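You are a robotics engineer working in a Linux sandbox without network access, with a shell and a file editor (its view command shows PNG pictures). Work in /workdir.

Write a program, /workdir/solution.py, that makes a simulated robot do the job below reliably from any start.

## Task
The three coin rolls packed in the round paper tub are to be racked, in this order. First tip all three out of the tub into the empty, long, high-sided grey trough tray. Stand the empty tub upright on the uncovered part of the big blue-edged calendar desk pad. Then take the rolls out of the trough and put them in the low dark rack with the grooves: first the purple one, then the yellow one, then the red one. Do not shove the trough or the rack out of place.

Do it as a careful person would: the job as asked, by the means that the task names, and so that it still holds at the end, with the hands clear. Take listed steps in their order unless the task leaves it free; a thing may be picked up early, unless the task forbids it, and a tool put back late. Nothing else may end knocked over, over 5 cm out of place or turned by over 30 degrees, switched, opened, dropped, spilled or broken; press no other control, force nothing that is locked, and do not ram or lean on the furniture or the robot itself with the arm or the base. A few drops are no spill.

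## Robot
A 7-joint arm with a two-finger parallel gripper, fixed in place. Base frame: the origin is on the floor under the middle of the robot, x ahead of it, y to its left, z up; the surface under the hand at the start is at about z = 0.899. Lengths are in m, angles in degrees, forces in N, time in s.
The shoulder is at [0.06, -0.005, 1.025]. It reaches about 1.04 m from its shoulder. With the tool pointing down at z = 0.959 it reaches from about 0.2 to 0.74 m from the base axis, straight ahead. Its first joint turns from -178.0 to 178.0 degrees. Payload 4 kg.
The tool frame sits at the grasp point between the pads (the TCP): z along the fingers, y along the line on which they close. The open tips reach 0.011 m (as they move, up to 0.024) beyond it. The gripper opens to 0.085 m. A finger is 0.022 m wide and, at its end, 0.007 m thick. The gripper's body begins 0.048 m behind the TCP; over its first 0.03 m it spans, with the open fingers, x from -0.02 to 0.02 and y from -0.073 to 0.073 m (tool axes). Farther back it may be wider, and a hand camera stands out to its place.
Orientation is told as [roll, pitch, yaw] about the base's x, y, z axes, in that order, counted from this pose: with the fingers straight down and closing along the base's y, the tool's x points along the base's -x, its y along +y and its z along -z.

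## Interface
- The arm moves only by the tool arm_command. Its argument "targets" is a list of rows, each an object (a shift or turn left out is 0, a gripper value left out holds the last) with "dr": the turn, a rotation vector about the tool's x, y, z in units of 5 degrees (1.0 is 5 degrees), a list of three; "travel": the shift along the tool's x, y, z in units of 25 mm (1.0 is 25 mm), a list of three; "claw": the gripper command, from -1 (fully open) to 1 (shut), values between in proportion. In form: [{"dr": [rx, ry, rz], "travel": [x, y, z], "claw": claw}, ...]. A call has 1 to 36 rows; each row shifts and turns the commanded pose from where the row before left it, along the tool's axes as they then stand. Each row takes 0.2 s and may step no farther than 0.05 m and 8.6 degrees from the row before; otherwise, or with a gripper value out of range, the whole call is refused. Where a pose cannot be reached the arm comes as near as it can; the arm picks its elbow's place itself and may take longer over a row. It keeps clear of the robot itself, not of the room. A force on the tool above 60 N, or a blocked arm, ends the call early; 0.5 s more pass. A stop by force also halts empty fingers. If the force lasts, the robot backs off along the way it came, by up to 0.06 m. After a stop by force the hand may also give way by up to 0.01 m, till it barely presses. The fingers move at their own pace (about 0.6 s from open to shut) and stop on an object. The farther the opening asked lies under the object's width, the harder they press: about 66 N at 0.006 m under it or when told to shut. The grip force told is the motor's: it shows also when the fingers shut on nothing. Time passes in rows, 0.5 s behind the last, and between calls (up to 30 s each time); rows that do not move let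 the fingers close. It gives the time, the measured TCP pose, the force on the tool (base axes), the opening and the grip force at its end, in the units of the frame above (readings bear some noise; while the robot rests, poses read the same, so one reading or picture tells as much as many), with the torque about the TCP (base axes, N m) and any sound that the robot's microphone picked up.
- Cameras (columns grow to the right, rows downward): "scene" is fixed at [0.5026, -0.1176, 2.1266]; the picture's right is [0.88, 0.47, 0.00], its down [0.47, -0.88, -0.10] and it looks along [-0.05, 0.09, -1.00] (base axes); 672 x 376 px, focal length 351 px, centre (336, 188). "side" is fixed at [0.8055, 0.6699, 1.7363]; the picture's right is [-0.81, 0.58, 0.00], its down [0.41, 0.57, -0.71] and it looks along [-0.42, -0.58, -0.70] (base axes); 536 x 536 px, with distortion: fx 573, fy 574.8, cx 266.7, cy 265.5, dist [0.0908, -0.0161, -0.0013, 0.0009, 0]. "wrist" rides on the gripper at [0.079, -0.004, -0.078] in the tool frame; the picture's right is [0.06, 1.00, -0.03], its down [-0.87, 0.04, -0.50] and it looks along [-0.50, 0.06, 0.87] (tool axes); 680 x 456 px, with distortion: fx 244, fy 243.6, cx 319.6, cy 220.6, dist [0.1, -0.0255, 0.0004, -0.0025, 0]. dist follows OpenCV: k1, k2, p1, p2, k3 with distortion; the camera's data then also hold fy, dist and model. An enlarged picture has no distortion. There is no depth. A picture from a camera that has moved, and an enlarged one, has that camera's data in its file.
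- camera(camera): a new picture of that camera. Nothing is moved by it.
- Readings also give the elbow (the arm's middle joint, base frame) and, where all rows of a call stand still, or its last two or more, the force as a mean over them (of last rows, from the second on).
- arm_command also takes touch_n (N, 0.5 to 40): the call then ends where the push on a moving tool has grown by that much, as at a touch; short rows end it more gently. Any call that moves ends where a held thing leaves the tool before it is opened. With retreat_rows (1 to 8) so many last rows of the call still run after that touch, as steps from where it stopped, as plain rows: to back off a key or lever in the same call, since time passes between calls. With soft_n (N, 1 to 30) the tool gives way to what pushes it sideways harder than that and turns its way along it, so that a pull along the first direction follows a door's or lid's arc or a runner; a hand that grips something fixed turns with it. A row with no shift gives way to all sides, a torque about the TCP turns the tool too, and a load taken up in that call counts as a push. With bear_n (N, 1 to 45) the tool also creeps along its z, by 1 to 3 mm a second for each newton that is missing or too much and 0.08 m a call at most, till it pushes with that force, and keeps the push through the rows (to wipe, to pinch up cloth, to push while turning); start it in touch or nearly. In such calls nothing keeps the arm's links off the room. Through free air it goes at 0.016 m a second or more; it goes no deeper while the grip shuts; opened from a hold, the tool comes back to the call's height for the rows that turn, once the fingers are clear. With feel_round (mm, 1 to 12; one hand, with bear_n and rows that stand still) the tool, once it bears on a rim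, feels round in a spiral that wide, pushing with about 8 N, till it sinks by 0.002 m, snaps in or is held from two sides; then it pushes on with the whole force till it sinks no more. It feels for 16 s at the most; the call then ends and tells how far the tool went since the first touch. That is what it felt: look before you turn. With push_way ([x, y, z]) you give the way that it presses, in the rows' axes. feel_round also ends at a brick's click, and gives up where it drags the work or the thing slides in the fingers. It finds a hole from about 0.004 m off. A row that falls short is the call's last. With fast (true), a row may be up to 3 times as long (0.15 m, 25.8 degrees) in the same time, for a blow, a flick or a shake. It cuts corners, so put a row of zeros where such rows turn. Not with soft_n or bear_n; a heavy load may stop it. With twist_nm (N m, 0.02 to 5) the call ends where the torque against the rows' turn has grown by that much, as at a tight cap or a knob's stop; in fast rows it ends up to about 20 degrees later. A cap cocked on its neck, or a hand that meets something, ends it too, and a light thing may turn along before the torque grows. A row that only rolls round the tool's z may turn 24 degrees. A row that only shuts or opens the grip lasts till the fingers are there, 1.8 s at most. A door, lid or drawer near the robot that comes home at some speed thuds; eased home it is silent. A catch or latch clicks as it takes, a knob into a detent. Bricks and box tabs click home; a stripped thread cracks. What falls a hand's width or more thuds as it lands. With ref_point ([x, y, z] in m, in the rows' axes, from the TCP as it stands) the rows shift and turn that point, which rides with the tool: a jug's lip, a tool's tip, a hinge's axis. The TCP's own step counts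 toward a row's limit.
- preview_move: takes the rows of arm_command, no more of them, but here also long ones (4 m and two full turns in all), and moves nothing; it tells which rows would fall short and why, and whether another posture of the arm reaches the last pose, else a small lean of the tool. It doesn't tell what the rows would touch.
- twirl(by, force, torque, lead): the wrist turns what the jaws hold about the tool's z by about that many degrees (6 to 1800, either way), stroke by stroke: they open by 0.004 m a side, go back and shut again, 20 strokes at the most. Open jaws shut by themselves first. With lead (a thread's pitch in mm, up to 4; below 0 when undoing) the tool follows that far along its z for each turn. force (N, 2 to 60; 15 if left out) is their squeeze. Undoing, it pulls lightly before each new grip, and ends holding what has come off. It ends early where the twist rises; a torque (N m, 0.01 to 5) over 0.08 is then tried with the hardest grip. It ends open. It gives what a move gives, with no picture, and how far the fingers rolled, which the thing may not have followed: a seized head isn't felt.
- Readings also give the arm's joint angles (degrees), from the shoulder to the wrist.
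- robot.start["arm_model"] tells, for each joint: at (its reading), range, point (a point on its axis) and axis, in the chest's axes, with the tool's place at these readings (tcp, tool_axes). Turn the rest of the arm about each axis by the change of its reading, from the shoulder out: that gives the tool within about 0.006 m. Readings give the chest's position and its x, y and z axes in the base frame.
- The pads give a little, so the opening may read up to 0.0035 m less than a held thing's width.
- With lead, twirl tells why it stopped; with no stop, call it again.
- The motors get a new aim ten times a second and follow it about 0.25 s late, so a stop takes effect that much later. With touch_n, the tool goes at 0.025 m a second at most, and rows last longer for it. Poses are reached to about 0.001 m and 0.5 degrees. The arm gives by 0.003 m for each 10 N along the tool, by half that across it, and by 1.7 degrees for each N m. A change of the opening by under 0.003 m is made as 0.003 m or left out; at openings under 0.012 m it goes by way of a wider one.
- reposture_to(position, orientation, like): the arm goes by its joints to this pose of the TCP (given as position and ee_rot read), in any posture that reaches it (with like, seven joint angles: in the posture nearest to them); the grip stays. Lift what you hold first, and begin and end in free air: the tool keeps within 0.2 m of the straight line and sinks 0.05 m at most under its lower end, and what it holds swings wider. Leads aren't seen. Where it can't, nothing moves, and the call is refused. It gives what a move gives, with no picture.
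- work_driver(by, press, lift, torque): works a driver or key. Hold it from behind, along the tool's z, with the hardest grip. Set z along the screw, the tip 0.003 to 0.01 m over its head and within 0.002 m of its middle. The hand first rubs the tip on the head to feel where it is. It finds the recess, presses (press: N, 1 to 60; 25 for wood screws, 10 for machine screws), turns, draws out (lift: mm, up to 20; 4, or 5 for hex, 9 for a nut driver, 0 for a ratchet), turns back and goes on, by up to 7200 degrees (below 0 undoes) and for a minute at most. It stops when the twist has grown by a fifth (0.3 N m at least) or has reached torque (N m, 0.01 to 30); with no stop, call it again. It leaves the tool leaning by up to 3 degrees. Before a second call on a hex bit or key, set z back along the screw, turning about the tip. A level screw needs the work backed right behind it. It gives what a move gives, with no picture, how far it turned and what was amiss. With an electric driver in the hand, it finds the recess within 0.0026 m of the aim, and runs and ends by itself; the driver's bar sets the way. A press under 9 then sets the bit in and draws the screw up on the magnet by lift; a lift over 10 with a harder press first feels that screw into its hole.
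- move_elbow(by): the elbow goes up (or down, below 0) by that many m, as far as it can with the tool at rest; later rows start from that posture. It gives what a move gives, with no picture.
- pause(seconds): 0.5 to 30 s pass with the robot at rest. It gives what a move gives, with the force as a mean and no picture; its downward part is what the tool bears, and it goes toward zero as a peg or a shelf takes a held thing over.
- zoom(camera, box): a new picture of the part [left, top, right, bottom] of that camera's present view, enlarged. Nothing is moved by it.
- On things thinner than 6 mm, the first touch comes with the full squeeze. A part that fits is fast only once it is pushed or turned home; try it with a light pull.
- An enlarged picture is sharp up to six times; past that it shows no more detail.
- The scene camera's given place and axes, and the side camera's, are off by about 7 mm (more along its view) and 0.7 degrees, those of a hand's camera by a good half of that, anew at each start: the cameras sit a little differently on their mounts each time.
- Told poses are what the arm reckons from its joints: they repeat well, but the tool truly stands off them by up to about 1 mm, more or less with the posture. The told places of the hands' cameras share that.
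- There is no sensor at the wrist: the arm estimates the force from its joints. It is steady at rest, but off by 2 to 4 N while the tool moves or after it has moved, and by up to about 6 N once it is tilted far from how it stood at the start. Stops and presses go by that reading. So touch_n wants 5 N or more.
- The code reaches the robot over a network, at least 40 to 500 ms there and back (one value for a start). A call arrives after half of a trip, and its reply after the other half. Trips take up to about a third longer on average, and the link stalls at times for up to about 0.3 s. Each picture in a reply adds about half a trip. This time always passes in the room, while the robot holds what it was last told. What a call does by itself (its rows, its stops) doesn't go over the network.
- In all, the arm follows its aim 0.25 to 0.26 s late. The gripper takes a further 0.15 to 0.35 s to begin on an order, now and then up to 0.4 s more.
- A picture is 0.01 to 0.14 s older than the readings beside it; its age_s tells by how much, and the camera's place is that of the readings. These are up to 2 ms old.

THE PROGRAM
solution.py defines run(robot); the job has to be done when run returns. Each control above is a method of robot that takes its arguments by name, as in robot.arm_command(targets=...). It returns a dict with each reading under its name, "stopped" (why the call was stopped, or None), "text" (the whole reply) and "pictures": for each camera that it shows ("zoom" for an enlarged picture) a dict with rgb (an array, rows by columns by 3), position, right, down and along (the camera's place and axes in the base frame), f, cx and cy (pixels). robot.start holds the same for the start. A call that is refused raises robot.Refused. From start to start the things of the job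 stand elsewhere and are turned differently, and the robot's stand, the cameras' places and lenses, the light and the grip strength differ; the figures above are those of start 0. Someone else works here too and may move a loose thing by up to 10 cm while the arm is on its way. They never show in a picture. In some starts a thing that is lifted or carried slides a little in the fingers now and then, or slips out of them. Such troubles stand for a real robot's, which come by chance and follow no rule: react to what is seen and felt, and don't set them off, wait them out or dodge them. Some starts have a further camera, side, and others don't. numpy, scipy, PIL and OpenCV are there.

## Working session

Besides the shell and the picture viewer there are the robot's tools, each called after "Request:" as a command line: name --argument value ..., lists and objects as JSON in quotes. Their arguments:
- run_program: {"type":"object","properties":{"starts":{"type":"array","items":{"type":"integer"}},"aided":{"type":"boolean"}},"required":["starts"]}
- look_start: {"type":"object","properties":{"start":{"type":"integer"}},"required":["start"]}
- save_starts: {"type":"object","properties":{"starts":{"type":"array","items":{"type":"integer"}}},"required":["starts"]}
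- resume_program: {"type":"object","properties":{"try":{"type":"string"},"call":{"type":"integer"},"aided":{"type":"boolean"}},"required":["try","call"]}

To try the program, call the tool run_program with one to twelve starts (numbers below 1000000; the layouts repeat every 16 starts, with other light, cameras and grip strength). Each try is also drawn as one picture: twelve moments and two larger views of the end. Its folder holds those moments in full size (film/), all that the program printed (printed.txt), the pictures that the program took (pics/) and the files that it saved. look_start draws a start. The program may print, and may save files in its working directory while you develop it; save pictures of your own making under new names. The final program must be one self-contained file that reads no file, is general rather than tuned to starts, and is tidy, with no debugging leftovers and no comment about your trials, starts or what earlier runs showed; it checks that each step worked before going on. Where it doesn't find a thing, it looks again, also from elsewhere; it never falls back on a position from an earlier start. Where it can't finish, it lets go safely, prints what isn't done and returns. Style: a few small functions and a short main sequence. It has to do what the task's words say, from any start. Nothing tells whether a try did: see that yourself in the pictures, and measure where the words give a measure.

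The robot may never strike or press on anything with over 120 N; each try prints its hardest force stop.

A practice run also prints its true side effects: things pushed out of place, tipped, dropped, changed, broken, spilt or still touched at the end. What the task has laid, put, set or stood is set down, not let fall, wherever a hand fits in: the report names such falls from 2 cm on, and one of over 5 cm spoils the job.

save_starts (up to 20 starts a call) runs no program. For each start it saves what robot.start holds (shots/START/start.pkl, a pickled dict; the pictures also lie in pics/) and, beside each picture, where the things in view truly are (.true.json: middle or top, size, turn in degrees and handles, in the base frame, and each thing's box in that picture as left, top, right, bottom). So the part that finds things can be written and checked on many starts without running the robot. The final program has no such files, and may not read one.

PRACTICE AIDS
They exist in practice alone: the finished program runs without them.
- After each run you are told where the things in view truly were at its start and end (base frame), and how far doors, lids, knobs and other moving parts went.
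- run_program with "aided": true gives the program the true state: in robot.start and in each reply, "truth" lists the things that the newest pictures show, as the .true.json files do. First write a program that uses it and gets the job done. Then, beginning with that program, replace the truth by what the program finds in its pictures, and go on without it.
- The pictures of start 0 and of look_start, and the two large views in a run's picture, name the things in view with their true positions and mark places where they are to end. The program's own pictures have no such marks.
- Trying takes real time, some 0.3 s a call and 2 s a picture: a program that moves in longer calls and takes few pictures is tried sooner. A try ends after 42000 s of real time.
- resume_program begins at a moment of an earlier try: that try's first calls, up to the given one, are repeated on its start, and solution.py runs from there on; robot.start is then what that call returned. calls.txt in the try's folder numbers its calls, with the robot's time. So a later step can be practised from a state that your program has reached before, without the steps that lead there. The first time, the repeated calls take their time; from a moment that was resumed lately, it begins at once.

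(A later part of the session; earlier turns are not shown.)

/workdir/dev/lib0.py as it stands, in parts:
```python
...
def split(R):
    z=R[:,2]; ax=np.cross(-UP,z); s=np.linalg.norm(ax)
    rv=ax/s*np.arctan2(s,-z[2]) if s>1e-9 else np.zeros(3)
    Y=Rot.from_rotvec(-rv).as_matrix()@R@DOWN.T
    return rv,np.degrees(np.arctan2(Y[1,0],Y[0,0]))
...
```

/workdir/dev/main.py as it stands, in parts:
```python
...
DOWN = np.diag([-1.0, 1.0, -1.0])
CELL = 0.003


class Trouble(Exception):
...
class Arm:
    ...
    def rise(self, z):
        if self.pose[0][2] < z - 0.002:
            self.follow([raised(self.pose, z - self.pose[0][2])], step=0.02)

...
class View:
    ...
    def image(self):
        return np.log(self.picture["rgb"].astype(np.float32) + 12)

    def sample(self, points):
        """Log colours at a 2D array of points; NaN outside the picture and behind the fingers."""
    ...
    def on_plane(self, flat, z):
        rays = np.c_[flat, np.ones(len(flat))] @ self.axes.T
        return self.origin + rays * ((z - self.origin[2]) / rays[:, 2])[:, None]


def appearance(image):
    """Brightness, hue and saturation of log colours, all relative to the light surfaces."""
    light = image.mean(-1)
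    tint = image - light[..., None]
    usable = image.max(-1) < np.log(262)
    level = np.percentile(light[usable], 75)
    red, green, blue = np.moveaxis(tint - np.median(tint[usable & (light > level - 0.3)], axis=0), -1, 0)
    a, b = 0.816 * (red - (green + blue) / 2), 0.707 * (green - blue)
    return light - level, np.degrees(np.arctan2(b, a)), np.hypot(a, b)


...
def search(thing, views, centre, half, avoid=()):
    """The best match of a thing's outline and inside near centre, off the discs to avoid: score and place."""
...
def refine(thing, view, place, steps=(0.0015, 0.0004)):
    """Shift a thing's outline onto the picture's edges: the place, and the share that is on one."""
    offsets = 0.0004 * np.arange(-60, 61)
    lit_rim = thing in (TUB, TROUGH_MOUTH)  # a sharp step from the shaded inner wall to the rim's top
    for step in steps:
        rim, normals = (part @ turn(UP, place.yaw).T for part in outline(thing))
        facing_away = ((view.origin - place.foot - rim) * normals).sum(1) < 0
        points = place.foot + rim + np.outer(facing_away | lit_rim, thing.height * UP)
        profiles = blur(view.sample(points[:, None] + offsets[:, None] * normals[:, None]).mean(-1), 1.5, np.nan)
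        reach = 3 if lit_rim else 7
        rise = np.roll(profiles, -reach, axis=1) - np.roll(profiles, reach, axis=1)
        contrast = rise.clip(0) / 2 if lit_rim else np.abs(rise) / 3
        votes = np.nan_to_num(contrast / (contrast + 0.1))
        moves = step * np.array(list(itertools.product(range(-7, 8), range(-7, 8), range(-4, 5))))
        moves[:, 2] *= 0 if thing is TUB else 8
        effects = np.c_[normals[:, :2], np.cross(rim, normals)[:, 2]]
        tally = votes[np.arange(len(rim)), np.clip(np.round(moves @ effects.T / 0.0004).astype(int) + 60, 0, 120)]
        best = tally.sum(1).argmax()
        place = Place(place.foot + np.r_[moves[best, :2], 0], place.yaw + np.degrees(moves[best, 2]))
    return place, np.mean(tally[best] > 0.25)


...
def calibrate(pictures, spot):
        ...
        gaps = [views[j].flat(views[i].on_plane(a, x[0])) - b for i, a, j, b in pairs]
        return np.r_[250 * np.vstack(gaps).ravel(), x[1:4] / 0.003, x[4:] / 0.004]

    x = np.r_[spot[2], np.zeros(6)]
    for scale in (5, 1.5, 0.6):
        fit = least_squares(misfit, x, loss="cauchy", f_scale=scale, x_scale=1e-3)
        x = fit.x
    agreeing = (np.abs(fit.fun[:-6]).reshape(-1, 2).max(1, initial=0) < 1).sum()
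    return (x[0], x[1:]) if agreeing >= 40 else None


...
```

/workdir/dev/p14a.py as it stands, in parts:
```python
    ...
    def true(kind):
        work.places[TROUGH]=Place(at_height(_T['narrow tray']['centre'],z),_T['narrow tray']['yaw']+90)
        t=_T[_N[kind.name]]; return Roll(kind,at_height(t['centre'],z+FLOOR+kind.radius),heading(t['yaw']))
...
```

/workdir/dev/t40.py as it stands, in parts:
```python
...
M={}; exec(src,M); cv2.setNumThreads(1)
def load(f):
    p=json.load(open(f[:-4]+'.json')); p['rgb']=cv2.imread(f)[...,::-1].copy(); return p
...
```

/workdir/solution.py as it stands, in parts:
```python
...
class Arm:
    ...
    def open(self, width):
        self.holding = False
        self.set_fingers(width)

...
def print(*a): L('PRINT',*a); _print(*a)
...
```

Request:
run_program --starts '[836001,480005,836014,836010,208,310015]' --aided true

```text
start 836001: the program ran to its end; ended at 64 s after 39 calls; force stops 0; side effects: none; picture: runs/073_start836001/film.png
truly, at the start (base frame, m): paper tub middle [0.531, 0.15, 0.933], turned -77.0 degrees; narrow tray middle [0.468, -0.067, 0.922], turned -7.0 degrees; desk pad top [0.536, 0.336, 0.901], turned -94.0 degrees; two euro coin roll middle [0.546, 0.154, 0.915], turned 103.0 degrees; coin roll tray middle [0.394, -0.59, 0.907], turned 98.0 degrees; one euro coin roll middle [0.517, 0.147, 0.914], turned 103.0 degrees; five cent coin roll middle [0.529, 0.15, 0.932], turned -77.0 degrees; player card middle [0.601, -0.083, 0.946], turned -88.0 degrees; player card middle [0.637, -0.082, 0.946], turned -88.0 degrees; ok key middle [0.646, 0.041, 0.931], slid to -0.0 (shut 0.0, open 0.002); zero key middle [0.599, -0.178, 0.917], slid to -0.0 (shut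 0.0, open 0.002); player card middle [0.673, -0.08, 0.946], turned -88.0 degrees; comma key middle [0.597, -0.206, 0.917], slid to -0.0 (shut 0.0, open 0.002); pay out key middle [0.65, 0.093, 0.931], slid to -0.0 (shut 0.0, open 0.002); one key middle [0.625, -0.18, 0.917], slid to -0.0 (shut 0.0, open 0.002); equals key middle [0.595, -0.234, 0.917], slid to -0.0 (shut 0.0, open 0.002)
truly, at the end (base frame, m): paper tub middle [0.531, 0.15, 0.933], turned -77.0 degrees; narrow tray middle [0.468, -0.067, 0.922], turned -7.0 degrees; desk pad top [0.536, 0.336, 0.901], turned -94.0 degrees; two euro coin roll middle [0.546, 0.154, 0.915], turned 103.0 degrees; coin roll tray middle [0.394, -0.59, 0.907], turned 98.0 degrees; one euro coin roll middle [0.517, 0.147, 0.914], turned 103.0 degrees; five cent coin roll middle [0.529, 0.15, 0.932], turned -77.0 degrees; mug middle [0.454, 0.608, 0.943], turned 125.0 degrees; tally sheet middle [0.423, 0.617, 0.901], its own corners [[0.375, 0.694, 0.901], [0.366, 0.546, 0.901], [0.471, 0.54, 0.901], [0.48, 0.687, 0.901]], 100% lying open; desk pad middle [0.59, 0.507, 0.899], turned -94.0 degrees; pay out key middle [0.65, 0.093, 0.931], slid to -0.0 (shut 0.0, open 0.002)
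truly, parts that move: ok key slides from 0 (shut) to 2 (open) mm: -0 at the start, -0 to -0 on the way, -0 at the end; zero key slides from 0 (shut) to 2 (open) mm: -0 at the start, -0 to -0 on the way, -0 at the end; comma key slides from 0 (shut) to 2 (open) mm: -0 at the start, -0 to -0 on the way, -0 at the end; pay out key slides from 0 (shut) to 2 (open) mm: -0 at the start, -0 to -0 on the way, -0 at the end; one key slides from 0 (shut) to 2 (open) mm: -0 at the start, -0 to -0 on the way, -0 at the end; equals key slides from 0 (shut) to 2 (open) mm: -0 at the start, -0 to -0 on the way, -0 at the end; plus five key slides from 0 (shut) to 2 (open) mm: -0 at the start, -0 to -0 on the way, -0 at the end; plus ten key slides from 0 (shut) to 2 (open) mm: -0 at the start, -0 to -0 on the way, -0 at the end

start 480005: the program ran to its end; ended at 52 s after 39 calls; force stops 0; side effects: none; picture: runs/073_start480005/film.png
truly, at the start (base frame, m): paper tub middle [0.499, 0.175, 0.93], turned -83.0 degrees; narrow tray middle [0.398, -0.088, 0.92], turned -177.0 degrees; desk pad top [0.501, 0.358, 0.898], turned -93.0 degrees; two euro coin roll middle [0.513, 0.173, 0.912], turned 95.0 degrees; coin roll tray middle [0.405, -0.419, 0.904], turned -102.0 degrees; one euro coin roll middle [0.486, 0.173, 0.911], turned 97.0 degrees; five cent coin roll middle [0.495, 0.177, 0.932], turned 90.0 degrees; equals key middle [0.56, -0.201, 0.915], slid to -0.0 (shut 0.0, open 0.002); comma key middle [0.563, -0.173, 0.915], slid to -0.0 (shut 0.0, open 0.002); plus key middle [0.557, -0.229, 0.915], slid to -0.0 (shut 0.0, open 0.002); zero key middle [0.566, -0.145, 0.915], slid to -0.0 (shut 0.0, open 0.002); player card middle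 [0.594, -0.049, 0.943], turned -93.0 degrees; three key middle [0.586, -0.204, 0.915], slid to -0.0 (shut 0.0, open 0.002); two key middle [0.589, -0.176, 0.915], slid to -0.0 (shut 0.0, open 0.002); minus key middle [0.583, -0.232, 0.915], slid to -0.0 (shut 0.0, open 0.002); one key middle [0.592, -0.148, 0.915], slid to -0.0 (shut 0.0, open 0.002)
truly, at the end (base frame, m): paper tub middle [0.499, 0.175, 0.93], turned -83.0 degrees; narrow tray middle [0.398, -0.088, 0.92], turned -177.0 degrees; desk pad top [0.501, 0.358, 0.898], turned -93.0 degrees; two euro coin roll middle [0.513, 0.173, 0.912], turned 95.0 degrees; coin roll tray middle [0.405, -0.419, 0.904], turned -102.0 degrees; one euro coin roll middle [0.486, 0.173, 0.911], turned 97.0 degrees; five cent coin roll middle [0.495, 0.177, 0.932], turned 90.0 degrees; mug middle [0.412, 0.628, 0.94], turned 126.0 degrees; tally sheet middle [0.381, 0.636, 0.899], its own corners [[0.331, 0.712, 0.899], [0.326, 0.564, 0.899], [0.431, 0.56, 0.899], [0.436, 0.708, 0.899]], 100% lying open; desk pad middle [0.551, 0.531, 0.897], turned -93.0 degrees; instruction note middle [0.394, 0.767, 0.899], its own corners [[0.335, 0.815, 0.899], [0.33, 0.725, 0.899], [0.452, 0.718, 0.899], [0.457, 0.808, 0.899]], 100% lying open; flat file middle [0.637, 0.609, 0.902], turned -96.0 degrees; cash form middle [0.64, 0.62, 0.904], its own corners [[0.503, 0.741, 0.904], [0.481, 0.532, 0.904], [0.776, 0.5, 0.904], [0.799, 0.708, 0.904]], 100% lying open
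truly, parts that move: equals key slides from 0 (shut) to 2 (open) mm: -0 at the start, -0 to -0 on the way, -0 at the end; comma key slides from 0 (shut) to 2 (open) mm: -0 at the start, -0 to -0 on the way, -0 at the end; plus key slides from 0 (shut) to 2 (open) mm: -0 at the start, -0 to -0 on the way, -0 at the end; zero key slides from 0 (shut) to 2 (open) mm: -0 at the start, -0 to -0 on the way, -0 at the end; three key slides from 0 (shut) to 2 (open) mm: -0 at the start, -0 to -0 on the way, -0 at the end; two key slides from 0 (shut) to 2 (open) mm: -0 at the start, -0 to -0 on the way, -0 at the end; minus key slides from 0 (shut) to 2 (open) mm: -0 at the start, -0 to -0 on the way, -0 at the end; one key slides from 0 (shut) to 2 (open) mm: -0 at the start, -0 to -0 on the way, -0 at the end

start 836014: the program ran to its end; ended at 55 s after 39 calls; force stops 0; side effects: none; picture: runs/073_start836014/film.png
truly, at the start (base frame, m): paper tub middle [0.499, 0.083, 0.934], turned -85.0 degrees; narrow tray middle [0.394, -0.066, 0.924], turned 65.0 degrees; desk pad top [0.506, 0.265, 0.902], turned -96.0 degrees; two euro coin roll middle [0.513, 0.084, 0.916], turned 95.0 degrees; coin roll tray middle [0.321, -0.401, 0.908], turned 91.0 degrees; one euro coin roll middle [0.486, 0.082, 0.915], turned 95.0 degrees; five cent coin roll middle [0.497, 0.082, 0.934], turned -85.0 degrees; mug middle [0.43, 0.538, 0.944], turned 123.0 degrees; pay out key middle [0.614, 0.018, 0.933], slid to -0.0 (shut 0.0, open 0.002)
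truly, at the end (base frame, m): paper tub middle [0.499, 0.083, 0.934], turned -85.0 degrees; narrow tray middle [0.394, -0.066, 0.924], turned 65.0 degrees; desk pad top [0.506, 0.265, 0.902], turned -96.0 degrees; two euro coin roll middle [0.513, 0.084, 0.916], turned 95.0 degrees; coin roll tray middle [0.321, -0.401, 0.908], turned 91.0 degrees; one euro coin roll middle [0.486, 0.082, 0.915], turned 95.0 degrees; five cent coin roll middle [0.497, 0.082, 0.934], turned -85.0 degrees; mug middle [0.43, 0.538, 0.944], turned 123.0 degrees; tally sheet middle [0.4, 0.548, 0.903], its own corners [[0.354, 0.626, 0.903], [0.341, 0.478, 0.903], [0.446, 0.47, 0.903], [0.458, 0.617, 0.903]], 100% lying open; desk pad middle [0.564, 0.435, 0.901], turned -96.0 degrees
truly, parts that move: pay out key slides from 0 (shut) to 2 (open) mm: -0 at the start, -0 to -0 on the way, -0 at the end; plus five key slides from 0 (shut) to 2 (open) mm: -0 at the start, -0 to -0 on the way, -0 at the end; ok key slides from 0 (shut) to 2 (open) mm: -0 at the start, -0 to -0 on the way, -0 at the end; plus ten key slides from 0 (shut) to 2 (open) mm: -0 at the start, -0 to -0 on the way, -0 at the end

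start 836010: the program ran to its end; ended at 55 s after 39 calls; force stops 0; side effects: none; picture: runs/073_start836010/film.png
truly, at the start (base frame, m): paper tub middle [0.452, 0.166, 0.943], turned -73.0 degrees; narrow tray middle [0.393, -0.018, 0.933], turned 100.0 degrees; desk pad top [0.446, 0.344, 0.912], turned -85.0 degrees; two euro coin roll middle [0.465, 0.17, 0.925], turned 107.0 degrees; coin roll tray middle [0.486, -0.384, 0.918], turned -81.0 degrees; one euro coin roll middle [0.439, 0.162, 0.924], turned 107.0 degrees; five cent coin roll middle [0.45, 0.165, 0.944], turned -73.0 degrees; player card middle [0.598, -0.045, 0.956], turned -85.0 degrees; zero key middle [0.605, -0.149, 0.928], slid to -0.0 (shut 0.0, open 0.002); comma key middle [0.609, -0.177, 0.928], slid to -0.0 (shut 0.0, open 0.002); player card middle [0.634, -0.042, 0.956], turned -85.0 degrees; equals key middle [0.612, -0.204, 0.928], slid to -0.0 (shut 0.0, open 0.002); one key middle [0.631, -0.146, 0.928], slid to -0.0 (shut 0.0, open 0.002); plus key middle [0.615, -0.232, 0.928], slid to -0.0 (shut 0.0, open 0.002); two key middle [0.635, -0.174, 0.928], slid to -0.0 (shut 0.0, open 0.002); three key middle [0.638, -0.201, 0.928], slid to -0.0 (shut 0.0, open 0.002)
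truly, at the end (base frame, m): paper tub middle [0.452, 0.166, 0.943], turned -73.0 degrees; narrow tray middle [0.393, -0.018, 0.933], turned 100.0 degrees; desk pad top [0.446, 0.344, 0.912], turned -85.0 degrees; two euro coin roll middle [0.465, 0.17, 0.925], turned 107.0 degrees; coin roll tray middle [0.486, -0.384, 0.918], turned -81.0 degrees; one euro coin roll middle [0.439, 0.162, 0.924], turned 107.0 degrees; five cent coin roll middle [0.45, 0.165, 0.944], turned -73.0 degrees; mug middle [0.318, 0.598, 0.953], turned 134.0 degrees; tally sheet middle [0.286, 0.601, 0.912], its own corners [[0.226, 0.669, 0.912], [0.242, 0.522, 0.912], [0.347, 0.533, 0.912], [0.33, 0.681, 0.912]], 100% lying open; desk pad middle [0.47, 0.522, 0.91], turned -85.0 degrees
truly, parts that move: zero key slides from 0 (shut) to 2 (open) mm: -0 at the start, -0 to -0 on the way, -0 at the end; comma key slides from 0 (shut) to 2 (open) mm: -0 at the start, -0 to -0 on the way, -0 at the end; equals key slides from 0 (shut) to 2 (open) mm: -0 at the start, -0 to -0 on the way, -0 at the end; one key slides from 0 (shut) to 2 (open) mm: -0 at the start, -0 to -0 on the way, -0 at the end; plus key slides from 0 (shut) to 2 (open) mm: -0 at the start, -0 to -0 on the way, -0 at the end; two key slides from 0 (shut) to 2 (open) mm: -0 at the start, -0 to -0 on the way, -0 at the end; three key slides from 0 (shut) to 2 (open) mm: -0 at the start, -0 to -0 on the way, -0 at the end; pay out key slides from 0 (shut) to 2 (open) mm: -0 at the start, -0 to -0 on the way, -0 at the end

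start 208: the program ran to its end; ended at 62 s after 39 calls; force stops 0; side effects: none; picture: runs/073_start208/film.png
truly, at the start (base frame, m): paper tub middle [0.472, 0.216, 0.934], turned -91.0 degrees; narrow tray middle [0.402, 0.0, 0.924], turned 16.0 degrees; desk pad top [0.463, 0.399, 0.902], turned -88.0 degrees; two euro coin roll middle [0.488, 0.218, 0.916], turned 95.0 degrees; coin roll tray middle [0.441, -0.396, 0.908], turned 87.0 degrees; one euro coin roll middle [0.457, 0.218, 0.915], turned -88.0 degrees; five cent coin roll middle [0.471, 0.216, 0.933], turned -86.0 degrees; player card middle [0.558, 0.021, 0.947], turned -99.0 degrees; player card middle [0.594, 0.015, 0.947], turned -99.0 degrees; player card middle [0.629, 0.009, 0.947], turned -99.0 degrees; zero key middle [0.582, -0.106, 0.918], slid to -0.0 (shut 0.0, open 0.002); comma key middle [0.583, -0.134, 0.918], slid to -0.0 (shut 0.0, open 0.002); ok key middle [0.604, 0.117, 0.932], slid to -0.0 (shut 0.0, open 0.002); one key middle [0.608, -0.105, 0.918], slid to -0.0 (shut 0.0, open 0.002); equals key middle [0.584, -0.162, 0.918], slid to -0.0 (shut 0.0, open 0.002); player card middle [0.665, 0.003, 0.947], turned -99.0 degrees
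truly, at the end (base frame, m): paper tub middle [0.472, 0.216, 0.934], turned -91.0 degrees; narrow tray middle [0.402, 0.0, 0.924], turned 16.0 degrees; desk pad top [0.463, 0.399, 0.902], turned -88.0 degrees; two euro coin roll middle [0.488, 0.218, 0.916], turned 95.0 degrees; coin roll tray middle [0.441, -0.396, 0.908], turned 87.0 degrees; one euro coin roll middle [0.457, 0.218, 0.915], turned -88.0 degrees; five cent coin roll middle [0.471, 0.216, 0.933], turned -86.0 degrees; mug middle [0.352, 0.66, 0.944], turned 131.0 degrees; tally sheet middle [0.321, 0.666, 0.902], its own corners [[0.265, 0.737, 0.902], [0.272, 0.589, 0.902], [0.377, 0.594, 0.902], [0.37, 0.742, 0.902]], 100% lying open; desk pad middle [0.499, 0.575, 0.901], turned -88.0 degrees; pay out key middle [0.603, 0.169, 0.932], slid to -0.0 (shut 0.0, open 0.002)
truly, parts that move: zero key slides from 0 (shut) to 2 (open) mm: -0 at the start, -0 to -0 on the way, -0 at the end; comma key slides from 0 (shut) to 2 (open) mm: -0 at the start, -0 to -0 on the way, -0 at the end; ok key slides from 0 (shut) to 2 (open) mm: -0 at the start, -0 to -0 on the way, -0 at the end; one key slides from 0 (shut) to 2 (open) mm: -0 at the start, -0 to -0 on the way, -0 at the end; equals key slides from 0 (shut) to 2 (open) mm: -0 at the start, -0 to -0 on the way, -0 at the end; pay out key slides from 0 (shut) to 2 (open) mm: -0 at the start, -0 to -0 on the way, -0 at the end; plus five key slides from 0 (shut) to 2 (open) mm: -0 at the start, -0 to -0 on the way, -0 at the end; plus ten key slides from 0 (shut) to 2 (open) mm: -0 at the start, -0 to -0 on the way, -0 at the end

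start 310015: the program ran to its end; ended at 68 s after 41 calls; force stops 0; side effects: none; picture: runs/073_start310015/film.png
truly, at the start (base frame, m): paper tub middle [0.546, 0.17, 0.925], turned -103.0 degrees; narrow tray middle [0.486, -0.051, 0.915], turned 3.0 degrees; desk pad top [0.55, 0.35, 0.894], turned -94.0 degrees; two euro coin roll middle [0.557, 0.167, 0.907], turned 82.0 degrees; coin roll tray middle [0.416, -0.442, 0.9], turned 109.0 degrees; one euro coin roll middle [0.53, 0.172, 0.906], turned 83.0 degrees; five cent coin roll middle [0.541, 0.172, 0.925], turned -97.0 degrees; comma key middle [0.613, -0.193, 0.91], slid to -0.0 (shut 0.0, open 0.002); equals key middle [0.611, -0.22, 0.91], slid to -0.0 (shut 0.0, open 0.002); zero key middle [0.615, -0.165, 0.91], slid to -0.0 (shut 0.0, open 0.002); plus key middle [0.609, -0.248, 0.91], slid to -0.0 (shut 0.0, open 0.002); two key middle [0.639, -0.194, 0.91], slid to -0.0 (shut 0.0, open 0.002); three key middle [0.637, -0.222, 0.91], slid to -0.0 (shut 0.0, open 0.002); one key middle [0.641, -0.167, 0.91], slid to -0.0 (shut 0.0, open 0.002); minus key middle [0.635, -0.25, 0.91], slid to -0.0 (shut 0.0, open 0.002); player card middle [0.648, -0.043, 0.938], turned -101.0 degrees
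truly, at the end (base frame, m): paper tub middle [0.546, 0.17, 0.925], turned -103.0 degrees; narrow tray middle [0.486, -0.051, 0.915], turned 3.0 degrees; desk pad top [0.55, 0.35, 0.894], turned -94.0 degrees; two euro coin roll middle [0.557, 0.167, 0.907], turned 82.0 degrees; coin roll tray middle [0.416, -0.442, 0.9], turned 109.0 degrees; one euro coin roll middle [0.53, 0.172, 0.906], turned 83.0 degrees; five cent coin roll middle [0.541, 0.172, 0.925], turned -97.0 degrees; mug middle [0.466, 0.621, 0.935], turned 125.0 degrees; tally sheet middle [0.436, 0.63, 0.894], its own corners [[0.387, 0.707, 0.894], [0.379, 0.559, 0.894], [0.484, 0.553, 0.894], [0.492, 0.701, 0.894]], 100% lying open; desk pad middle [0.603, 0.521, 0.892], turned -94.0 degrees; pay out key middle [0.664, 0.107, 0.924], slid to -0.0 (shut 0.0, open 0.002)
truly, parts that move: comma key slides from 0 (shut) to 2 (open) mm: -0 at the start, -0 to -0 on the way, -0 at the end; equals key slides from 0 (shut) to 2 (open) mm: -0 at the start, -0 to -0 on the way, -0 at the end; zero key slides from 0 (shut) to 2 (open) mm: -0 at the start, -0 to -0 on the way, -0 at the end; plus key slides from 0 (shut) to 2 (open) mm: -0 at the start, -0 to -0 on the way, -0 at the end; two key slides from 0 (shut) to 2 (open) mm: -0 at the start, -0 to -0 on the way, -0 at the end; three key slides from 0 (shut) to 2 (open) mm: -0 at the start, -0 to -0 on the way, -0 at the end; one key slides from 0 (shut) to 2 (open) mm: -0 at the start, -0 to -0 on the way, -0 at the end; minus key slides from 0 (shut) to 2 (open) mm: -0 at the start, -0 to -0 on the way, -0 at the end
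```

```bash
cd /workdir && cp dev/main_v15.py solution.py; cat > dev/t43.py <<'E'
import sys; sys.argv=sys.argv[:1]
exec(open('/workdir/dev/t40.py').read().split('def job')[0])
rows=[]
def show(tag,ps,spot,z):
    r=M['calibrate'](ps,spot)
    print('  ',tag,r and (round(float(1000*(r[0]-z-0.003)),1),np.round(r[1]*[1e3,1e3,1e3,57,57,57],1).tolist(),int(r[2]),r[3]))
for d in sorted(glob.glob('/workdir/runs/073*')):
    out,z=pickle.load(open(d+'/cal.pkl','rb')); print(d[-10:],np.round(out[1][0]-out[0][0],3))
    show('bare',out[0][1],out[0][0],z); show('band',out[1][1],out[1][0],z)
    g=330/np.median(out[0][1][0]['rgb'][100:200,250:420].min(-1))
    show('band x%.2f'%g,[dict(p,rgb=np.clip(p['rgb']*g,0,255).astype(np.uint8)) for p in out[1][1]],out[1][0],z)
    rows.append(np.vstack([cv2.resize(p['rgb'][...,::-1],(260,175),interpolation=cv2.INTER_AREA) for p in out[1][1]]))
cv2.imwrite('/tmp/n.png',np.hstack(rows))
E
python dev/t43.py
```

```text
3_start208 [-0.186 -0.006  0.   ]
   bare (-0.1, [-1.4, -2.6, 2.6, 0.0, 0.5, -0.0], 371, [179, 111, 235])
   band (-0.7, [-1.2, -3.3, 3.4, -0.1, 0.4, -0.0], 286, [194, 96, 105])
   band x2.14 (-0.8, [-1.2, -3.0, 3.8, 0.0, 0.4, -0.1], 84, [41, 61, 41])
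tart310015 [-0.198 -0.03   0.   ]
   bare (-0.3, [2.2, -0.1, -0.0, 0.0, -0.1, 0.1], 274, [116, 110, 229])
   band (0.4, [2.9, -0.0, -0.2, 0.0, -0.2, -0.1], 192, [115, 86, 113])
   band x1.76 (0.3, [2.1, 0.1, -0.5, 0.0, -0.0, -0.1], 69, [27, 39, 75])
tart480005 [-0.186  0.123  0.   ]
   bare (-1.4, [-4.5, 1.9, 8.8, 0.4, -0.0, -0.1], 22, [26, 54, 49])
   band (0.5, [-3.0, 1.3, 1.4, -0.1, -0.5, -0.2], 201, [67, 69, 144])
   band x1.32 (0.3, [-2.4, 1.5, 2.2, -0.0, -0.6, -0.1], 61, [20, 25, 49])
tart836001 [-0.198 -0.003  0.   ]
   bare (3.8, [0.7, 2.2, 9.2, -0.0, 0.0, 0.0], 10, [27, 55, 40])
   band (-0.3, [2.7, 0.6, 13.4, 0.2, -0.2, 0.6], 119, [70, 56, 72])
   band x1.30 (-0.2, [3.5, 0.1, 14.0, 0.1, -0.5, 0.9], 116, [56, 55, 74])
tart836010 [-0.198 -0.03   0.   ]
   bare (-0.4, [2.3, -3.1, 6.4, -0.4, 0.1, -0.0], 448, [182, 158, 287])
   band (-0.2, [2.7, -2.6, 6.2, -0.3, -0.0, 0.0], 223, [132, 82, 132])
   band x1.72 (-0.4, [2.6, -2.7, 6.3, -0.3, -0.0, 0.0], 97, [41, 52, 93])
tart836014 [-0.195  0.027  0.   ]
   bare (2.9, [-3.0, 4.0, 0.5, -0.2, 0.1, 0.2], 174, [77, 103, 104])
   band (3.2, [-2.7, 4.3, 0.0, -0.2, 0.0, -0.1], 320, [180, 106, 127])
   band x1.39 (3.3, [-2.3, 4.2, 0.1, -0.2, -0.1, -0.0], 94, [46, 43, 53])
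```

View /tmp/n.png

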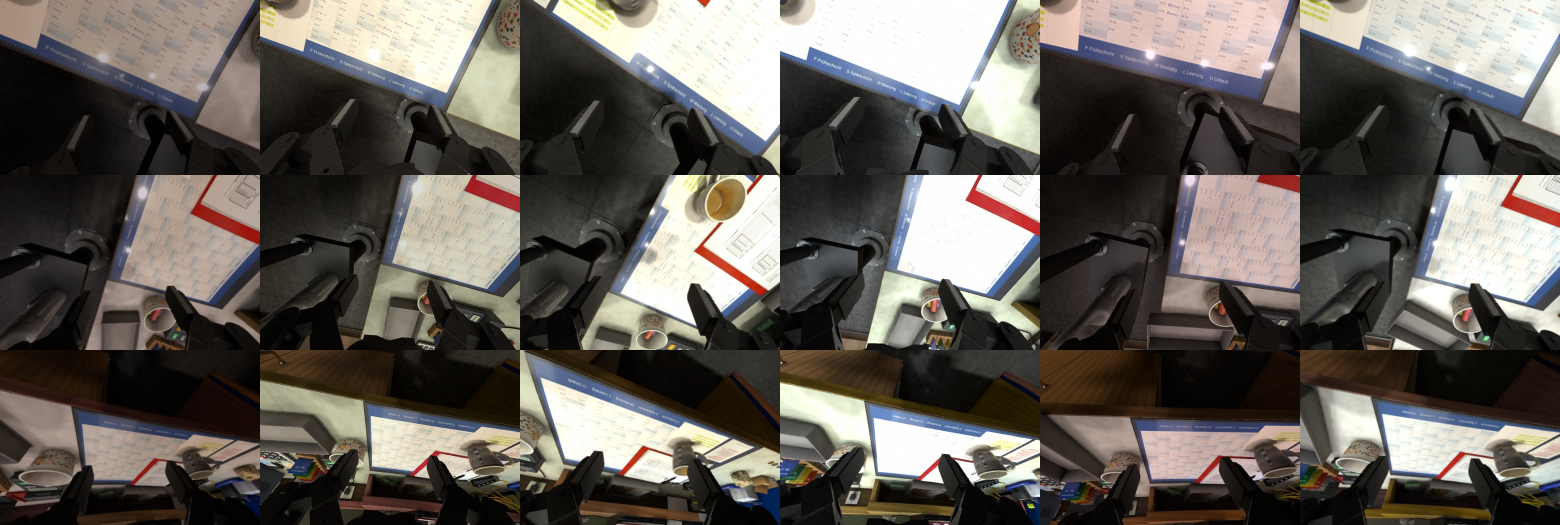

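```bash
cd /workdir && sed -i 's/if agreeing >= 40 else None/if agreeing >= 55 else None/' dev/main.py && sed -i 's/agreeing >= 40/agreeing >= 55/' dev/t40.py && cat dev/main.py dev/hooks.py > solution.py
```

```text
(no output)
```

Request:
run_program --starts '[836001,480005]' --aided true

```text
start 836001: the program ran to its end; ended at 364 s after 240 calls; force stops 0; side effects: none; picture: runs/074_start836001/film.png
truly, at the start (base frame, m): paper tub middle [0.531, 0.15, 0.933], turned -77.0 degrees; narrow tray middle [0.468, -0.067, 0.922], turned -7.0 degrees; desk pad top [0.536, 0.336, 0.901], turned -94.0 degrees; two euro coin roll middle [0.546, 0.154, 0.915], turned 103.0 degrees; coin roll tray middle [0.394, -0.59, 0.907], turned 98.0 degrees; one euro coin roll middle [0.517, 0.147, 0.914], turned 103.0 degrees; five cent coin roll middle [0.529, 0.15, 0.932], turned -77.0 degrees; player card middle [0.601, -0.083, 0.946], turned -88.0 degrees; player card middle [0.637, -0.082, 0.946], turned -88.0 degrees; ok key middle [0.646, 0.041, 0.931], slid to -0.0 (shut 0.0, open 0.002); zero key middle [0.599, -0.178, 0.917], slid to -0.0 (shut 0.0, open 0.002); player card middle [0.673, -0.08, 0.946], turned -88.0 degrees; comma key middle [0.597, -0.206, 0.917], slid to -0.0 (shut 0.0, open 0.002); pay out key middle [0.65, 0.093, 0.931], slid to -0.0 (shut 0.0, open 0.002); one key middle [0.625, -0.18, 0.917], slid to -0.0 (shut 0.0, open 0.002); equals key middle [0.595, -0.234, 0.917], slid to -0.0 (shut 0.0, open 0.002)
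truly, at the end (base frame, m): paper tub middle [0.577, 0.352, 0.936], turned -131.0 degrees; narrow tray middle [0.47, -0.068, 0.922], turned -7.0 degrees; desk pad top [0.536, 0.336, 0.901], turned -94.0 degrees; two euro coin roll middle [0.387, -0.532, 0.915], turned 7.0 degrees; coin roll tray middle [0.392, -0.583, 0.907], turned 97.0 degrees; one euro coin roll middle [0.395, -0.6, 0.914], turned 7.0 degrees; five cent coin roll middle [0.39, -0.565, 0.913], turned 7.0 degrees; bell button middle [0.567, -0.745, 0.958], slid to -0.0 (shut 0.0, open 0.005); desk bell middle [0.567, -0.745, 0.923], turned -94.0 degrees; receipt pad middle [0.607, -0.565, 0.901], turned -109.0 degrees; rubber stamp middle [0.72, -0.651, 0.937], turned -86.0 degrees; ink pad middle [0.696, -0.765, 0.906], turned -94.0 degrees; ten euro banknote middle [0.62, -0.331, 0.903], its own corners [[0.554, -0.362, 0.902], [0.681, -0.368, 0.902], [0.685, -0.301, 0.902], [0.558, -0.295, 0.902]], 100% lying open; plus key middle [0.593, -0.262, 0.917], slid to -0.0 (shut 0.0, open 0.002); minus key middle [0.619, -0.264, 0.917], slid to -0.0 (shut 0.0, open 0.002)
truly, parts that move: ok key slides from 0 (shut) to 2 (open) mm: -0 at the start, -0 to -0 on the way, -0 at the end; zero key slides from 0 (shut) to 2 (open) mm: -0 at the start, -0 to -0 on the way, -0 at the end; comma key slides from 0 (shut) to 2 (open) mm: -0 at the start, -0 to -0 on the way, -0 at the end; pay out key slides from 0 (shut) to 2 (open) mm: -0 at the start, -0 to -0 on the way, -0 at the end; one key slides from 0 (shut) to 2 (open) mm: -0 at the start, -0 to -0 on the way, -0 at the end; equals key slides from 0 (shut) to 2 (open) mm: -0 at the start, -0 to -0 on the way, -0 at the end; plus five key slides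 from 0 (shut) to 2 (open) mm: -0 at the start, -0 to -0 on the way, -0 at the end; plus ten key slides from 0 (shut) to 2 (open) mm: -0 at the start, -0 to -0 on the way, -0 at the end
What the hand held slipped out at 316 s.

start 480005: the program ran to its end; ended at 298 s after 213 calls; force stops 0; side effects: none; picture: runs/074_start480005/film.png
truly, at the start (base frame, m): paper tub middle [0.499, 0.175, 0.93], turned -83.0 degrees; narrow tray middle [0.398, -0.088, 0.92], turned -177.0 degrees; desk pad top [0.501, 0.358, 0.898], turned -93.0 degrees; two euro coin roll middle [0.513, 0.173, 0.912], turned 95.0 degrees; coin roll tray middle [0.405, -0.419, 0.904], turned -102.0 degrees; one euro coin roll middle [0.486, 0.173, 0.911], turned 97.0 degrees; five cent coin roll middle [0.495, 0.177, 0.932], turned 90.0 degrees; equals key middle [0.56, -0.201, 0.915], slid to -0.0 (shut 0.0, open 0.002); comma key middle [0.563, -0.173, 0.915], slid to -0.0 (shut 0.0, open 0.002); plus key middle [0.557, -0.229, 0.915], slid to -0.0 (shut 0.0, open 0.002); zero key middle [0.566, -0.145, 0.915], slid to -0.0 (shut 0.0, open 0.002); player card middle [0.594, -0.049, 0.943], turned -93.0 degrees; three key middle [0.586, -0.204, 0.915], slid to -0.0 (shut 0.0, open 0.002); two key middle [0.589, -0.176, 0.915], slid to -0.0 (shut 0.0, open 0.002); minus key middle [0.583, -0.232, 0.915], slid to -0.0 (shut 0.0, open 0.002); one key middle [0.592, -0.148, 0.915], slid to -0.0 (shut 0.0, open 0.002)
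truly, at the end (base frame, m): paper tub middle [0.516, 0.372, 0.933], turned -122.0 degrees; narrow tray middle [0.398, -0.088, 0.92], turned -177.0 degrees; desk pad top [0.501, 0.358, 0.898], turned -93.0 degrees; two euro coin roll middle [0.408, -0.403, 0.913], turned -12.0 degrees; coin roll tray middle [0.405, -0.419, 0.904], turned -102.0 degrees; one euro coin roll middle [0.399, -0.443, 0.912], turned -11.0 degrees; five cent coin roll middle [0.416, -0.366, 0.911], turned -12.0 degrees; plus key middle [0.557, -0.229, 0.915], slid to -0.0 (shut 0.0, open 0.002); ten euro banknote middle [0.6, -0.307, 0.9], its own corners [[0.535, -0.339, 0.9], [0.662, -0.342, 0.9], [0.664, -0.275, 0.9], [0.537, -0.272, 0.9]], 100% lying open; minus key middle [0.583, -0.232, 0.915], slid to -0.0 (shut 0.0, open 0.002); equals key middle [0.56, -0.201, 0.915], slid to -0.0 (shut 0.0, open 0.002); times key middle [0.609, -0.235, 0.915], slid to -0.0 (shut 0.0, open 0.002); three key middle [0.586, -0.204, 0.915], slid to -0.0 (shut 0.0, open 0.002); receipt pad middle [0.593, -0.6, 0.898], turned -139.0 degrees; comma key middle [0.563, -0.173, 0.915], slid to -0.0 (shut 0.0, open 0.002); six key middle [0.612, -0.207, 0.915], slid to -0.0 (shut 0.0, open 0.002)
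truly, parts that move: equals key slides from 0 (shut) to 2 (open) mm: -0 at the start, -0 to -0 on the way, -0 at the end; comma key slides from 0 (shut) to 2 (open) mm: -0 at the start, -0 to -0 on the way, -0 at the end; plus key slides from 0 (shut) to 2 (open) mm: -0 at the start, -0 to -0 on the way, -0 at the end; zero key slides from 0 (shut) to 2 (open) mm: -0 at the start, -0 to -0 on the way, -0 at the end; three key slides from 0 (shut) to 2 (open) mm: -0 at the start, -0 to -0 on the way, -0 at the end; two key slides from 0 (shut) to 2 (open) mm: -0 at the start, -0 to -0 on the way, -0 at the end; minus key slides from 0 (shut) to 2 (open) mm: -0 at the start, -0 to -0 on the way, -0 at the end; one key slides from 0 (shut) to 2 (open) mm: -0 at the start, -0 to -0 on the way, -0 at the end
```

```bash
cd /workdir && cp dev/main.py dev/main_v16.py; cp dev/main.py solution.py; python dev/sm.py 074 | cut -c1-230; grep -h "E search\|E calib" runs/074_start836001/log.txt | cut -c1-80 | head -20; cat > dev/t44.py <<'E'
import glob,json,cv2,numpy as np,pickle,os
M={}; exec(open('/workdir/dev/main.py').read(),M)
def load(f):
    p=json.load(open(f[:-4]+'.json')); p['rgb']=cv2.imread(f)[...,::-1].copy(); return p
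pads={}
for s in range(16):
    t=json.load(open(f'/workdir/shots/{s}/pics/000_scene.true.json')); t=t if isinstance(t,list) else t.get('things',t)
    o=[o for o in t if o['name']=='desk pad' and 'top' in o][0]; pads[s]=M['Place'](np.array(o['top']),o['yaw']+90)
    if s==0: print(o)
R=[];F=[];none=[]
fs=glob.glob('/workdir/shots/*/pics/000_scene.png')+[f for f in glob.glob('/workdir/runs/0[3-7]*/pics/*_scene.png') if '000_scene' not in f]
for f in fs:
    s=f.split('/')[3].split('start')[-1]
    if not s.isdigit(): continue
    p=M['find_pad']([M['View'](load(f),on_hand=False)],np.array([.45,0,pads[int(s)%16].foot[2]]),(.4,.85))
    if not p: none.append(f[9:]); continue
    R.append(1000*M['local'](p.bare,pads[int(s)%16])[:2]); F.append(f)
R=np.array(R); np.set_printoptions(precision=0,suppress=True,linewidth=200)
print(len(R),len(none),none[:8]); print(np.percentile(R,[0,1,3,10,50,90,97,99,100],axis=0).T)
for i in np.argsort(-np.abs((R-[10,12])/[3,1]).max(1))[:8]: print(F[i][9:],R[i])
E
python dev/t44.py
```

```text
== 074_start480005
172.7 E grasps purple 526 (end, open 14, held, ([ 0. , 0. , 13.8]), lean 0, wrist -61) in trough [(p, [-78, -1, 17], 90), (y, [-110, 11, 16], 87), (r, [-137, -7, 15], 91)]
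298.0 real 328 grip 94 tilts 1 1 1 19 19 39 39 59 59 71 71 81 81 98 113 114 114 58 59 2 2 1 1 2 refused 4 previews 1 {'trough': (0.7, 1.0), 'tub': (0.9, 1.0), 'rack': (0.6, 1.0), 'roll1': (1.5, 0.94), 'roll2': (1.1, 0.78)}
== 074_start836001
200.8 E grasps purple 42 (end, open 10, held, ([ 0. , 0. , 16.8]), lean 16, wrist 101) in trough [(p, [-46, -1, 17], 93), (y, [-72, -5, 16], 92), (r, [-71, -49, 15], 165)]
280.3     moved rack [0.394, -0.59, 0.907] -> [0.393, -0.584, 0.907] yaw 97.0 tilt 0
316.5   #203 arm_co 5 [0.4992, -0.1406, 0.9909] w 0.058 g 0 F [0.3, 1.3, 1.8] elbow 1.43 STOP stopped in row 5: the held thing left the tool; the commanded pose is now the measured one
316.5 PRINT What the hand held slipped out at 316 s.
363.6 real 381 grip 91 tilts 0 2 5 21 21 40 40 59 60 71 71 81 81 99 114 114 114 59 59 6 6 6 6 6 refused 1 previews 3 {'trough': (1.2, 0.92), 'tub': (1.0, 0.55), 'rack': (1.8, 0.98), 'roll1': (1.8, 0.97), 'roll2': (1.1, 0.88)}
 32.3 E calib None
 63.6 E calib (np.float64(0.7), array([ 2.8,  1.3, 11.7,  0.2, -0.3,  0.5]))
 63.6 E search rack 1.84 err [10. -5.] -2.0
 63.6 E search rack 1.83 err [10. -5.] -2.0
 63.6 E search trough 1.72 err [17. -9.] 1.0
 63.6 E search trough 1.71 err [17. -9.] 1.0
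 77.8 E search trough 1.37 err [-1.  0.] 1.0
 77.8 E search tub 1.72 err [ 26. -13.] 
 77.8 E search tub 1.68 err [ 26. -13.] 
 88.2 E search tub 0.98 err [-2.5 -2.5] 
178.2 E search tub 0.98 err [-2.5  1.1] 
178.2 E search rack 1.84 err [10. -5.] -2.0
178.2 E search rack 1.83 err [10. -5.] -2.0
192.2 E search rack 1.24 err [1. 1.] -2.0
200.8 E search trough 1.35 err [-1.4  0.7] 1.0
242.9 E search rack 1.29 err [1.  1.4] -2.0
251.8 E search trough 1.45 err [-0.8  4.2] 1.0
288.8 E search rack 1.26 err [2.2 0. ] -1.0
297.9 E search trough 1.47 err [-1.2  0.4] 1.0
324.5 E search trough 1.48 err [-2.1  0.4] 1.0
{'name': 'desk pad', 'top': [0.463, 0.399, 0.902], 'size': [0.2, 0.32], 'yaw': -88.0}
931 117 ['runs/036_start61/pics/048_scene.png', 'runs/072_start836014/pics/102_scene.png', 'runs/047_start236/pics/024_scene.png', 'runs/061_start480015/pics/118_scene.png', 'runs/061_start480015/pics/025_scene.png', 'runs/036_start78/pics/047_scene.png', 'runs/064_start45/pics/088_scene.png', 'runs/064_start45/pics/025_scene.png']
[[-97. -80. -59. -20.  17.  97. 127. 133. 142.]
 [-42. -34. -28. -10.  12.  27.  32.  40.  64.]]
runs/049_start310000/pics/081_scene.png [132. -42.]
runs/061_start655022/pics/333_scene.png [-64.  64.]
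runs/035_start65/pics/050_scene.png [138. -39.]
runs/060_start480002/pics/085_scene.png [-58. -39.]
runs/071_start720011/pics/105_scene.png [110. -38.]
runs/036_start80/pics/015_scene.png [-93. -37.]
runs/045_start50004/pics/081_scene.png [115. -36.]
runs/074_start836001/pics/126_scene.png [-64. -36.]
```

```bash
cd /workdir && python - <<'E'
import glob,re,numpy as np
R={}
for d in sorted(glob.glob('runs/0[4-7]*/log.txt')):
    last=None
    for l in open(d):
        m=re.search(r'E search (\w+) ([\d.]+)',l)
        if m: last=float(m[2])
        m=re.search(r'E refine (\w+) ([\d.]+) err \[([^\]]*)\]',l)
        if m and last is not None:
            e=max(abs(float(x)) for x in m[3].split())
            R.setdefault((m[1],e<8),[]).append((round(last+float(m[2]),2),last,d.split('/')[1],l.split()[0]))
for k,v in sorted(R.items()):
    v.sort(reverse=not k[1]); print(k,len(v),v[:5])
E
python - <<'E'
import pickle,cv2,numpy as np
S=pickle.load(open('/workdir/runs/074_start836001/shots.pkl','rb'))
ims=[s['pic']['rgb'][...,::-1] for s in S if s['cam']=='wrist' and (abs(s['clock']-88.2)<.2 or abs(s['clock']-178.2)<.2)]
cv2.imwrite('/tmp/n.png',np.hstack(ims))
E
```

```text
('rack', True) 205 [(1.47, 1.08, '063_start60', '260.2'), (1.61, 0.91, '063_start655022', '252.0'), (1.61, 1.13, '063_start55', '245.9'), (1.9, 1.34, '063_start49', '200.4'), (2.0, 1.38, '063_start55', '211.5')]
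('trough', False) 4 [(2.05, 1.32, '063_start60', '91.2'), (1.83, 1.15, '063_start55', '80.0'), (1.5, 0.97, '063_start60', '58.1'), (1.32, 0.86, '063_start655022', '91.5')]
('trough', True) 285 [(1.32, 0.88, '063_start655022', '52.8'), (1.59, 1.03, '063_start60', '111.8'), (1.7, 1.14, '063_start55', '49.5'), (1.71, 1.17, '063_start49', '59.0'), (1.73, 1.07, '063_start49', '87.4')]
('tub', False) 18 [(1.29, 0.77, '065_start655022', '489.9'), (1.27, 0.75, '063_start60', '227.9'), (1.26, 0.79, '066_start655022', '280.9'), (1.25, 0.78, '066_start655022', '287.6'), (1.24, 0.82, '066_start655022', '294.4')]
('tub', True) 156 [(0.97, 0.57, '066_start655022', '218.7'), (1.09, 0.61, '063_start55', '167.7'), (1.12, 0.63, '063_start55', '154.5'), (1.16, 0.65, '063_start55', '120.7'), (1.19, 0.63, '063_start49', '120.0')]
```

View /tmp/n.png

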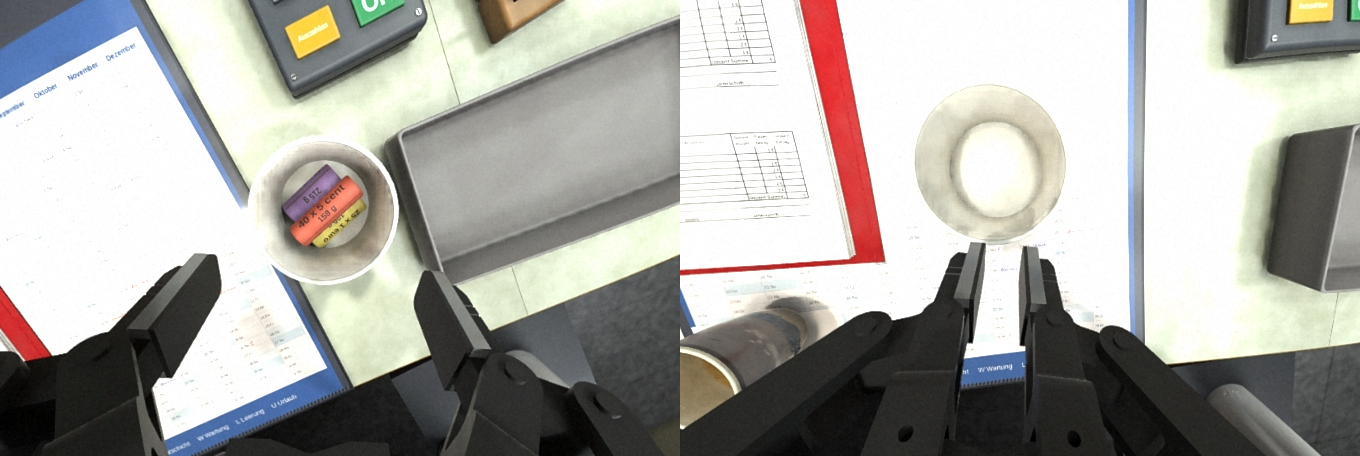

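```bash
cd /workdir && cat > dev/t45.py <<'E'
import glob,pickle,re,numpy as np,cv2
from multiprocessing import Pool
cv2.setNumThreads(1)
src=open('/workdir/dev/main_v16.py').read()
A={}; exec(src,A)
B={}; exec(open('/workdir/dev/main.py').read(),B)
def job(d):
    out=[]; log=open(d+'/log.txt').read()
    m=re.search(r'E calib \(np.float64\(([-\d.]+)\), array\(\[([^\]]*)\]',log)
    mount=np.array([float(x) for x in m[2].split(',')])/[1e3,1e3,1e3,57,57,57]
    S=pickle.load(open(d+'/shots.pkl','rb')); W=[s for s in S if s['cam']=='wrist']
    z=W[0]['truth']['narrow tray']['foot_top_z'][0]+float(m[1])/1000
    ns=[int(n) for n in re.findall(r'picture (\d+) wrist\n[^\n]*E search tub[^\n]*\n[^\n]*E refine tub',log)]
    for n in (ns[0],ns[-1],1,2):
        s=S[n]; c=np.array(s['truth']['paper tub']['centre']); c[2]=z
        for level in (0,240,250):
            v=A['View'](s['pic'],mount)
            if n>2:
                ring=c+0.06*A['UP']+A['outline'](A['TUB'])[0]*0.93
                g=level/(np.nanmedian(np.exp(v.sample(ring[None]).mean(-1)))-12) if level else 1
            else:
                c=v.on_plane(np.array([[0.3*(n-1),0]]),z)[0]; g=1.1*level/np.median(s['pic']['rgb'][100:200,250:420]) if level else 1
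                if A['apart'](c,np.array(s['truth']['paper tub']['centre']))<0.1: continue
            v=A['View'](dict(s['pic'],rgb=np.clip(s['pic']['rgb']*max(g,1.0),0,255).astype(np.uint8)),mount)
            score,rough=A['search'](A['TUB'],[v],c,(.17,.17),[] if n>2 else [(np.array(s['truth']['paper tub']['centre']),0.05)]); row=[n>2,level,score]
            for M in (A,B):
                p,sh=M['pin_down'](M['TUB'],v,rough); row+=[score+sh,1000*M['apart'](p.foot,c)]
            out.append(row)
    return out
if __name__=='__main__':
    with Pool(2) as p: R=np.array(sum(p.map(job,sorted(glob.glob('/workdir/runs/069*')+glob.glob('/workdir/runs/074*')+glob.glob('/workdir/runs/064*'))),[]),float)
    np.set_printoptions(precision=2,suppress=True)
    for true in (1,0):
        for level in (0,240,250):
            r=R[(R[:,0]==true)&(R[:,1]==level)]
            print(true,level,len(r),'old',np.percentile(r[:,3],[0,10,50,100]),'err %.1f'%r[:,4].max(),'new',np.percentile(r[:,5],[0,10,50,100]),'err %.1f'%r[:,6].max())
E
python - <<'E'
s=open('/workdir/dev/main.py').read()
s=s.replace('''        rise = np.roll(profiles, -reach, axis=1) - np.roll(profiles, reach, axis=1)
        contrast = rise.clip(0) / 2 if lit_rim else np.abs(rise) / 3
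''','''        inner, outer = np.roll(profiles, reach, axis=1), np.roll(profiles, -reach, axis=1)
        contrast = (outer - inner).clip(0) * np.where(outer > GLARE, 1.5, 0.5) if lit_rim else np.abs(outer - inner) / 3
''')
s=s.replace('usable = image.max(-1) < np.log(262)','usable = image.max(-1) < GLARE')
s=s.replace('CELL = 0.003\n','CELL = 0.003\nGLARE = np.log(262)  # log brightness from which a picture is washed out\n')
open('/workdir/dev/main.py','w').write(s)
E
time python dev/t45.py
```

```text
1 0 32 old [1.56 1.89 2.07 2.24] err 2.8 new [1.71 1.93 2.07 2.24] err 2.8
1 240 32 old [1.   1.04 1.27 1.45] err 28.1 new [1.06 1.24 1.42 1.84] err 27.6
1 250 32 old [0.81 0.88 1.08 1.42] err 28.1 new [1.   1.17 1.36 1.56] err 27.6
0 0 32 old [0.56 0.66 0.72 0.88] err 105.3 new [0.56 0.66 0.72 0.88] err 105.3
0 240 32 old [0.64 0.68 0.76 0.93] err 110.9 new [0.67 0.69 0.78 0.95] err 110.9
0 250 32 old [0.65 0.67 0.77 0.93] err 110.7 new [0.65 0.69 0.8  0.99] err 110.6
real	0m35.584s
user	1m8.859s
sys	0m1.391s
```

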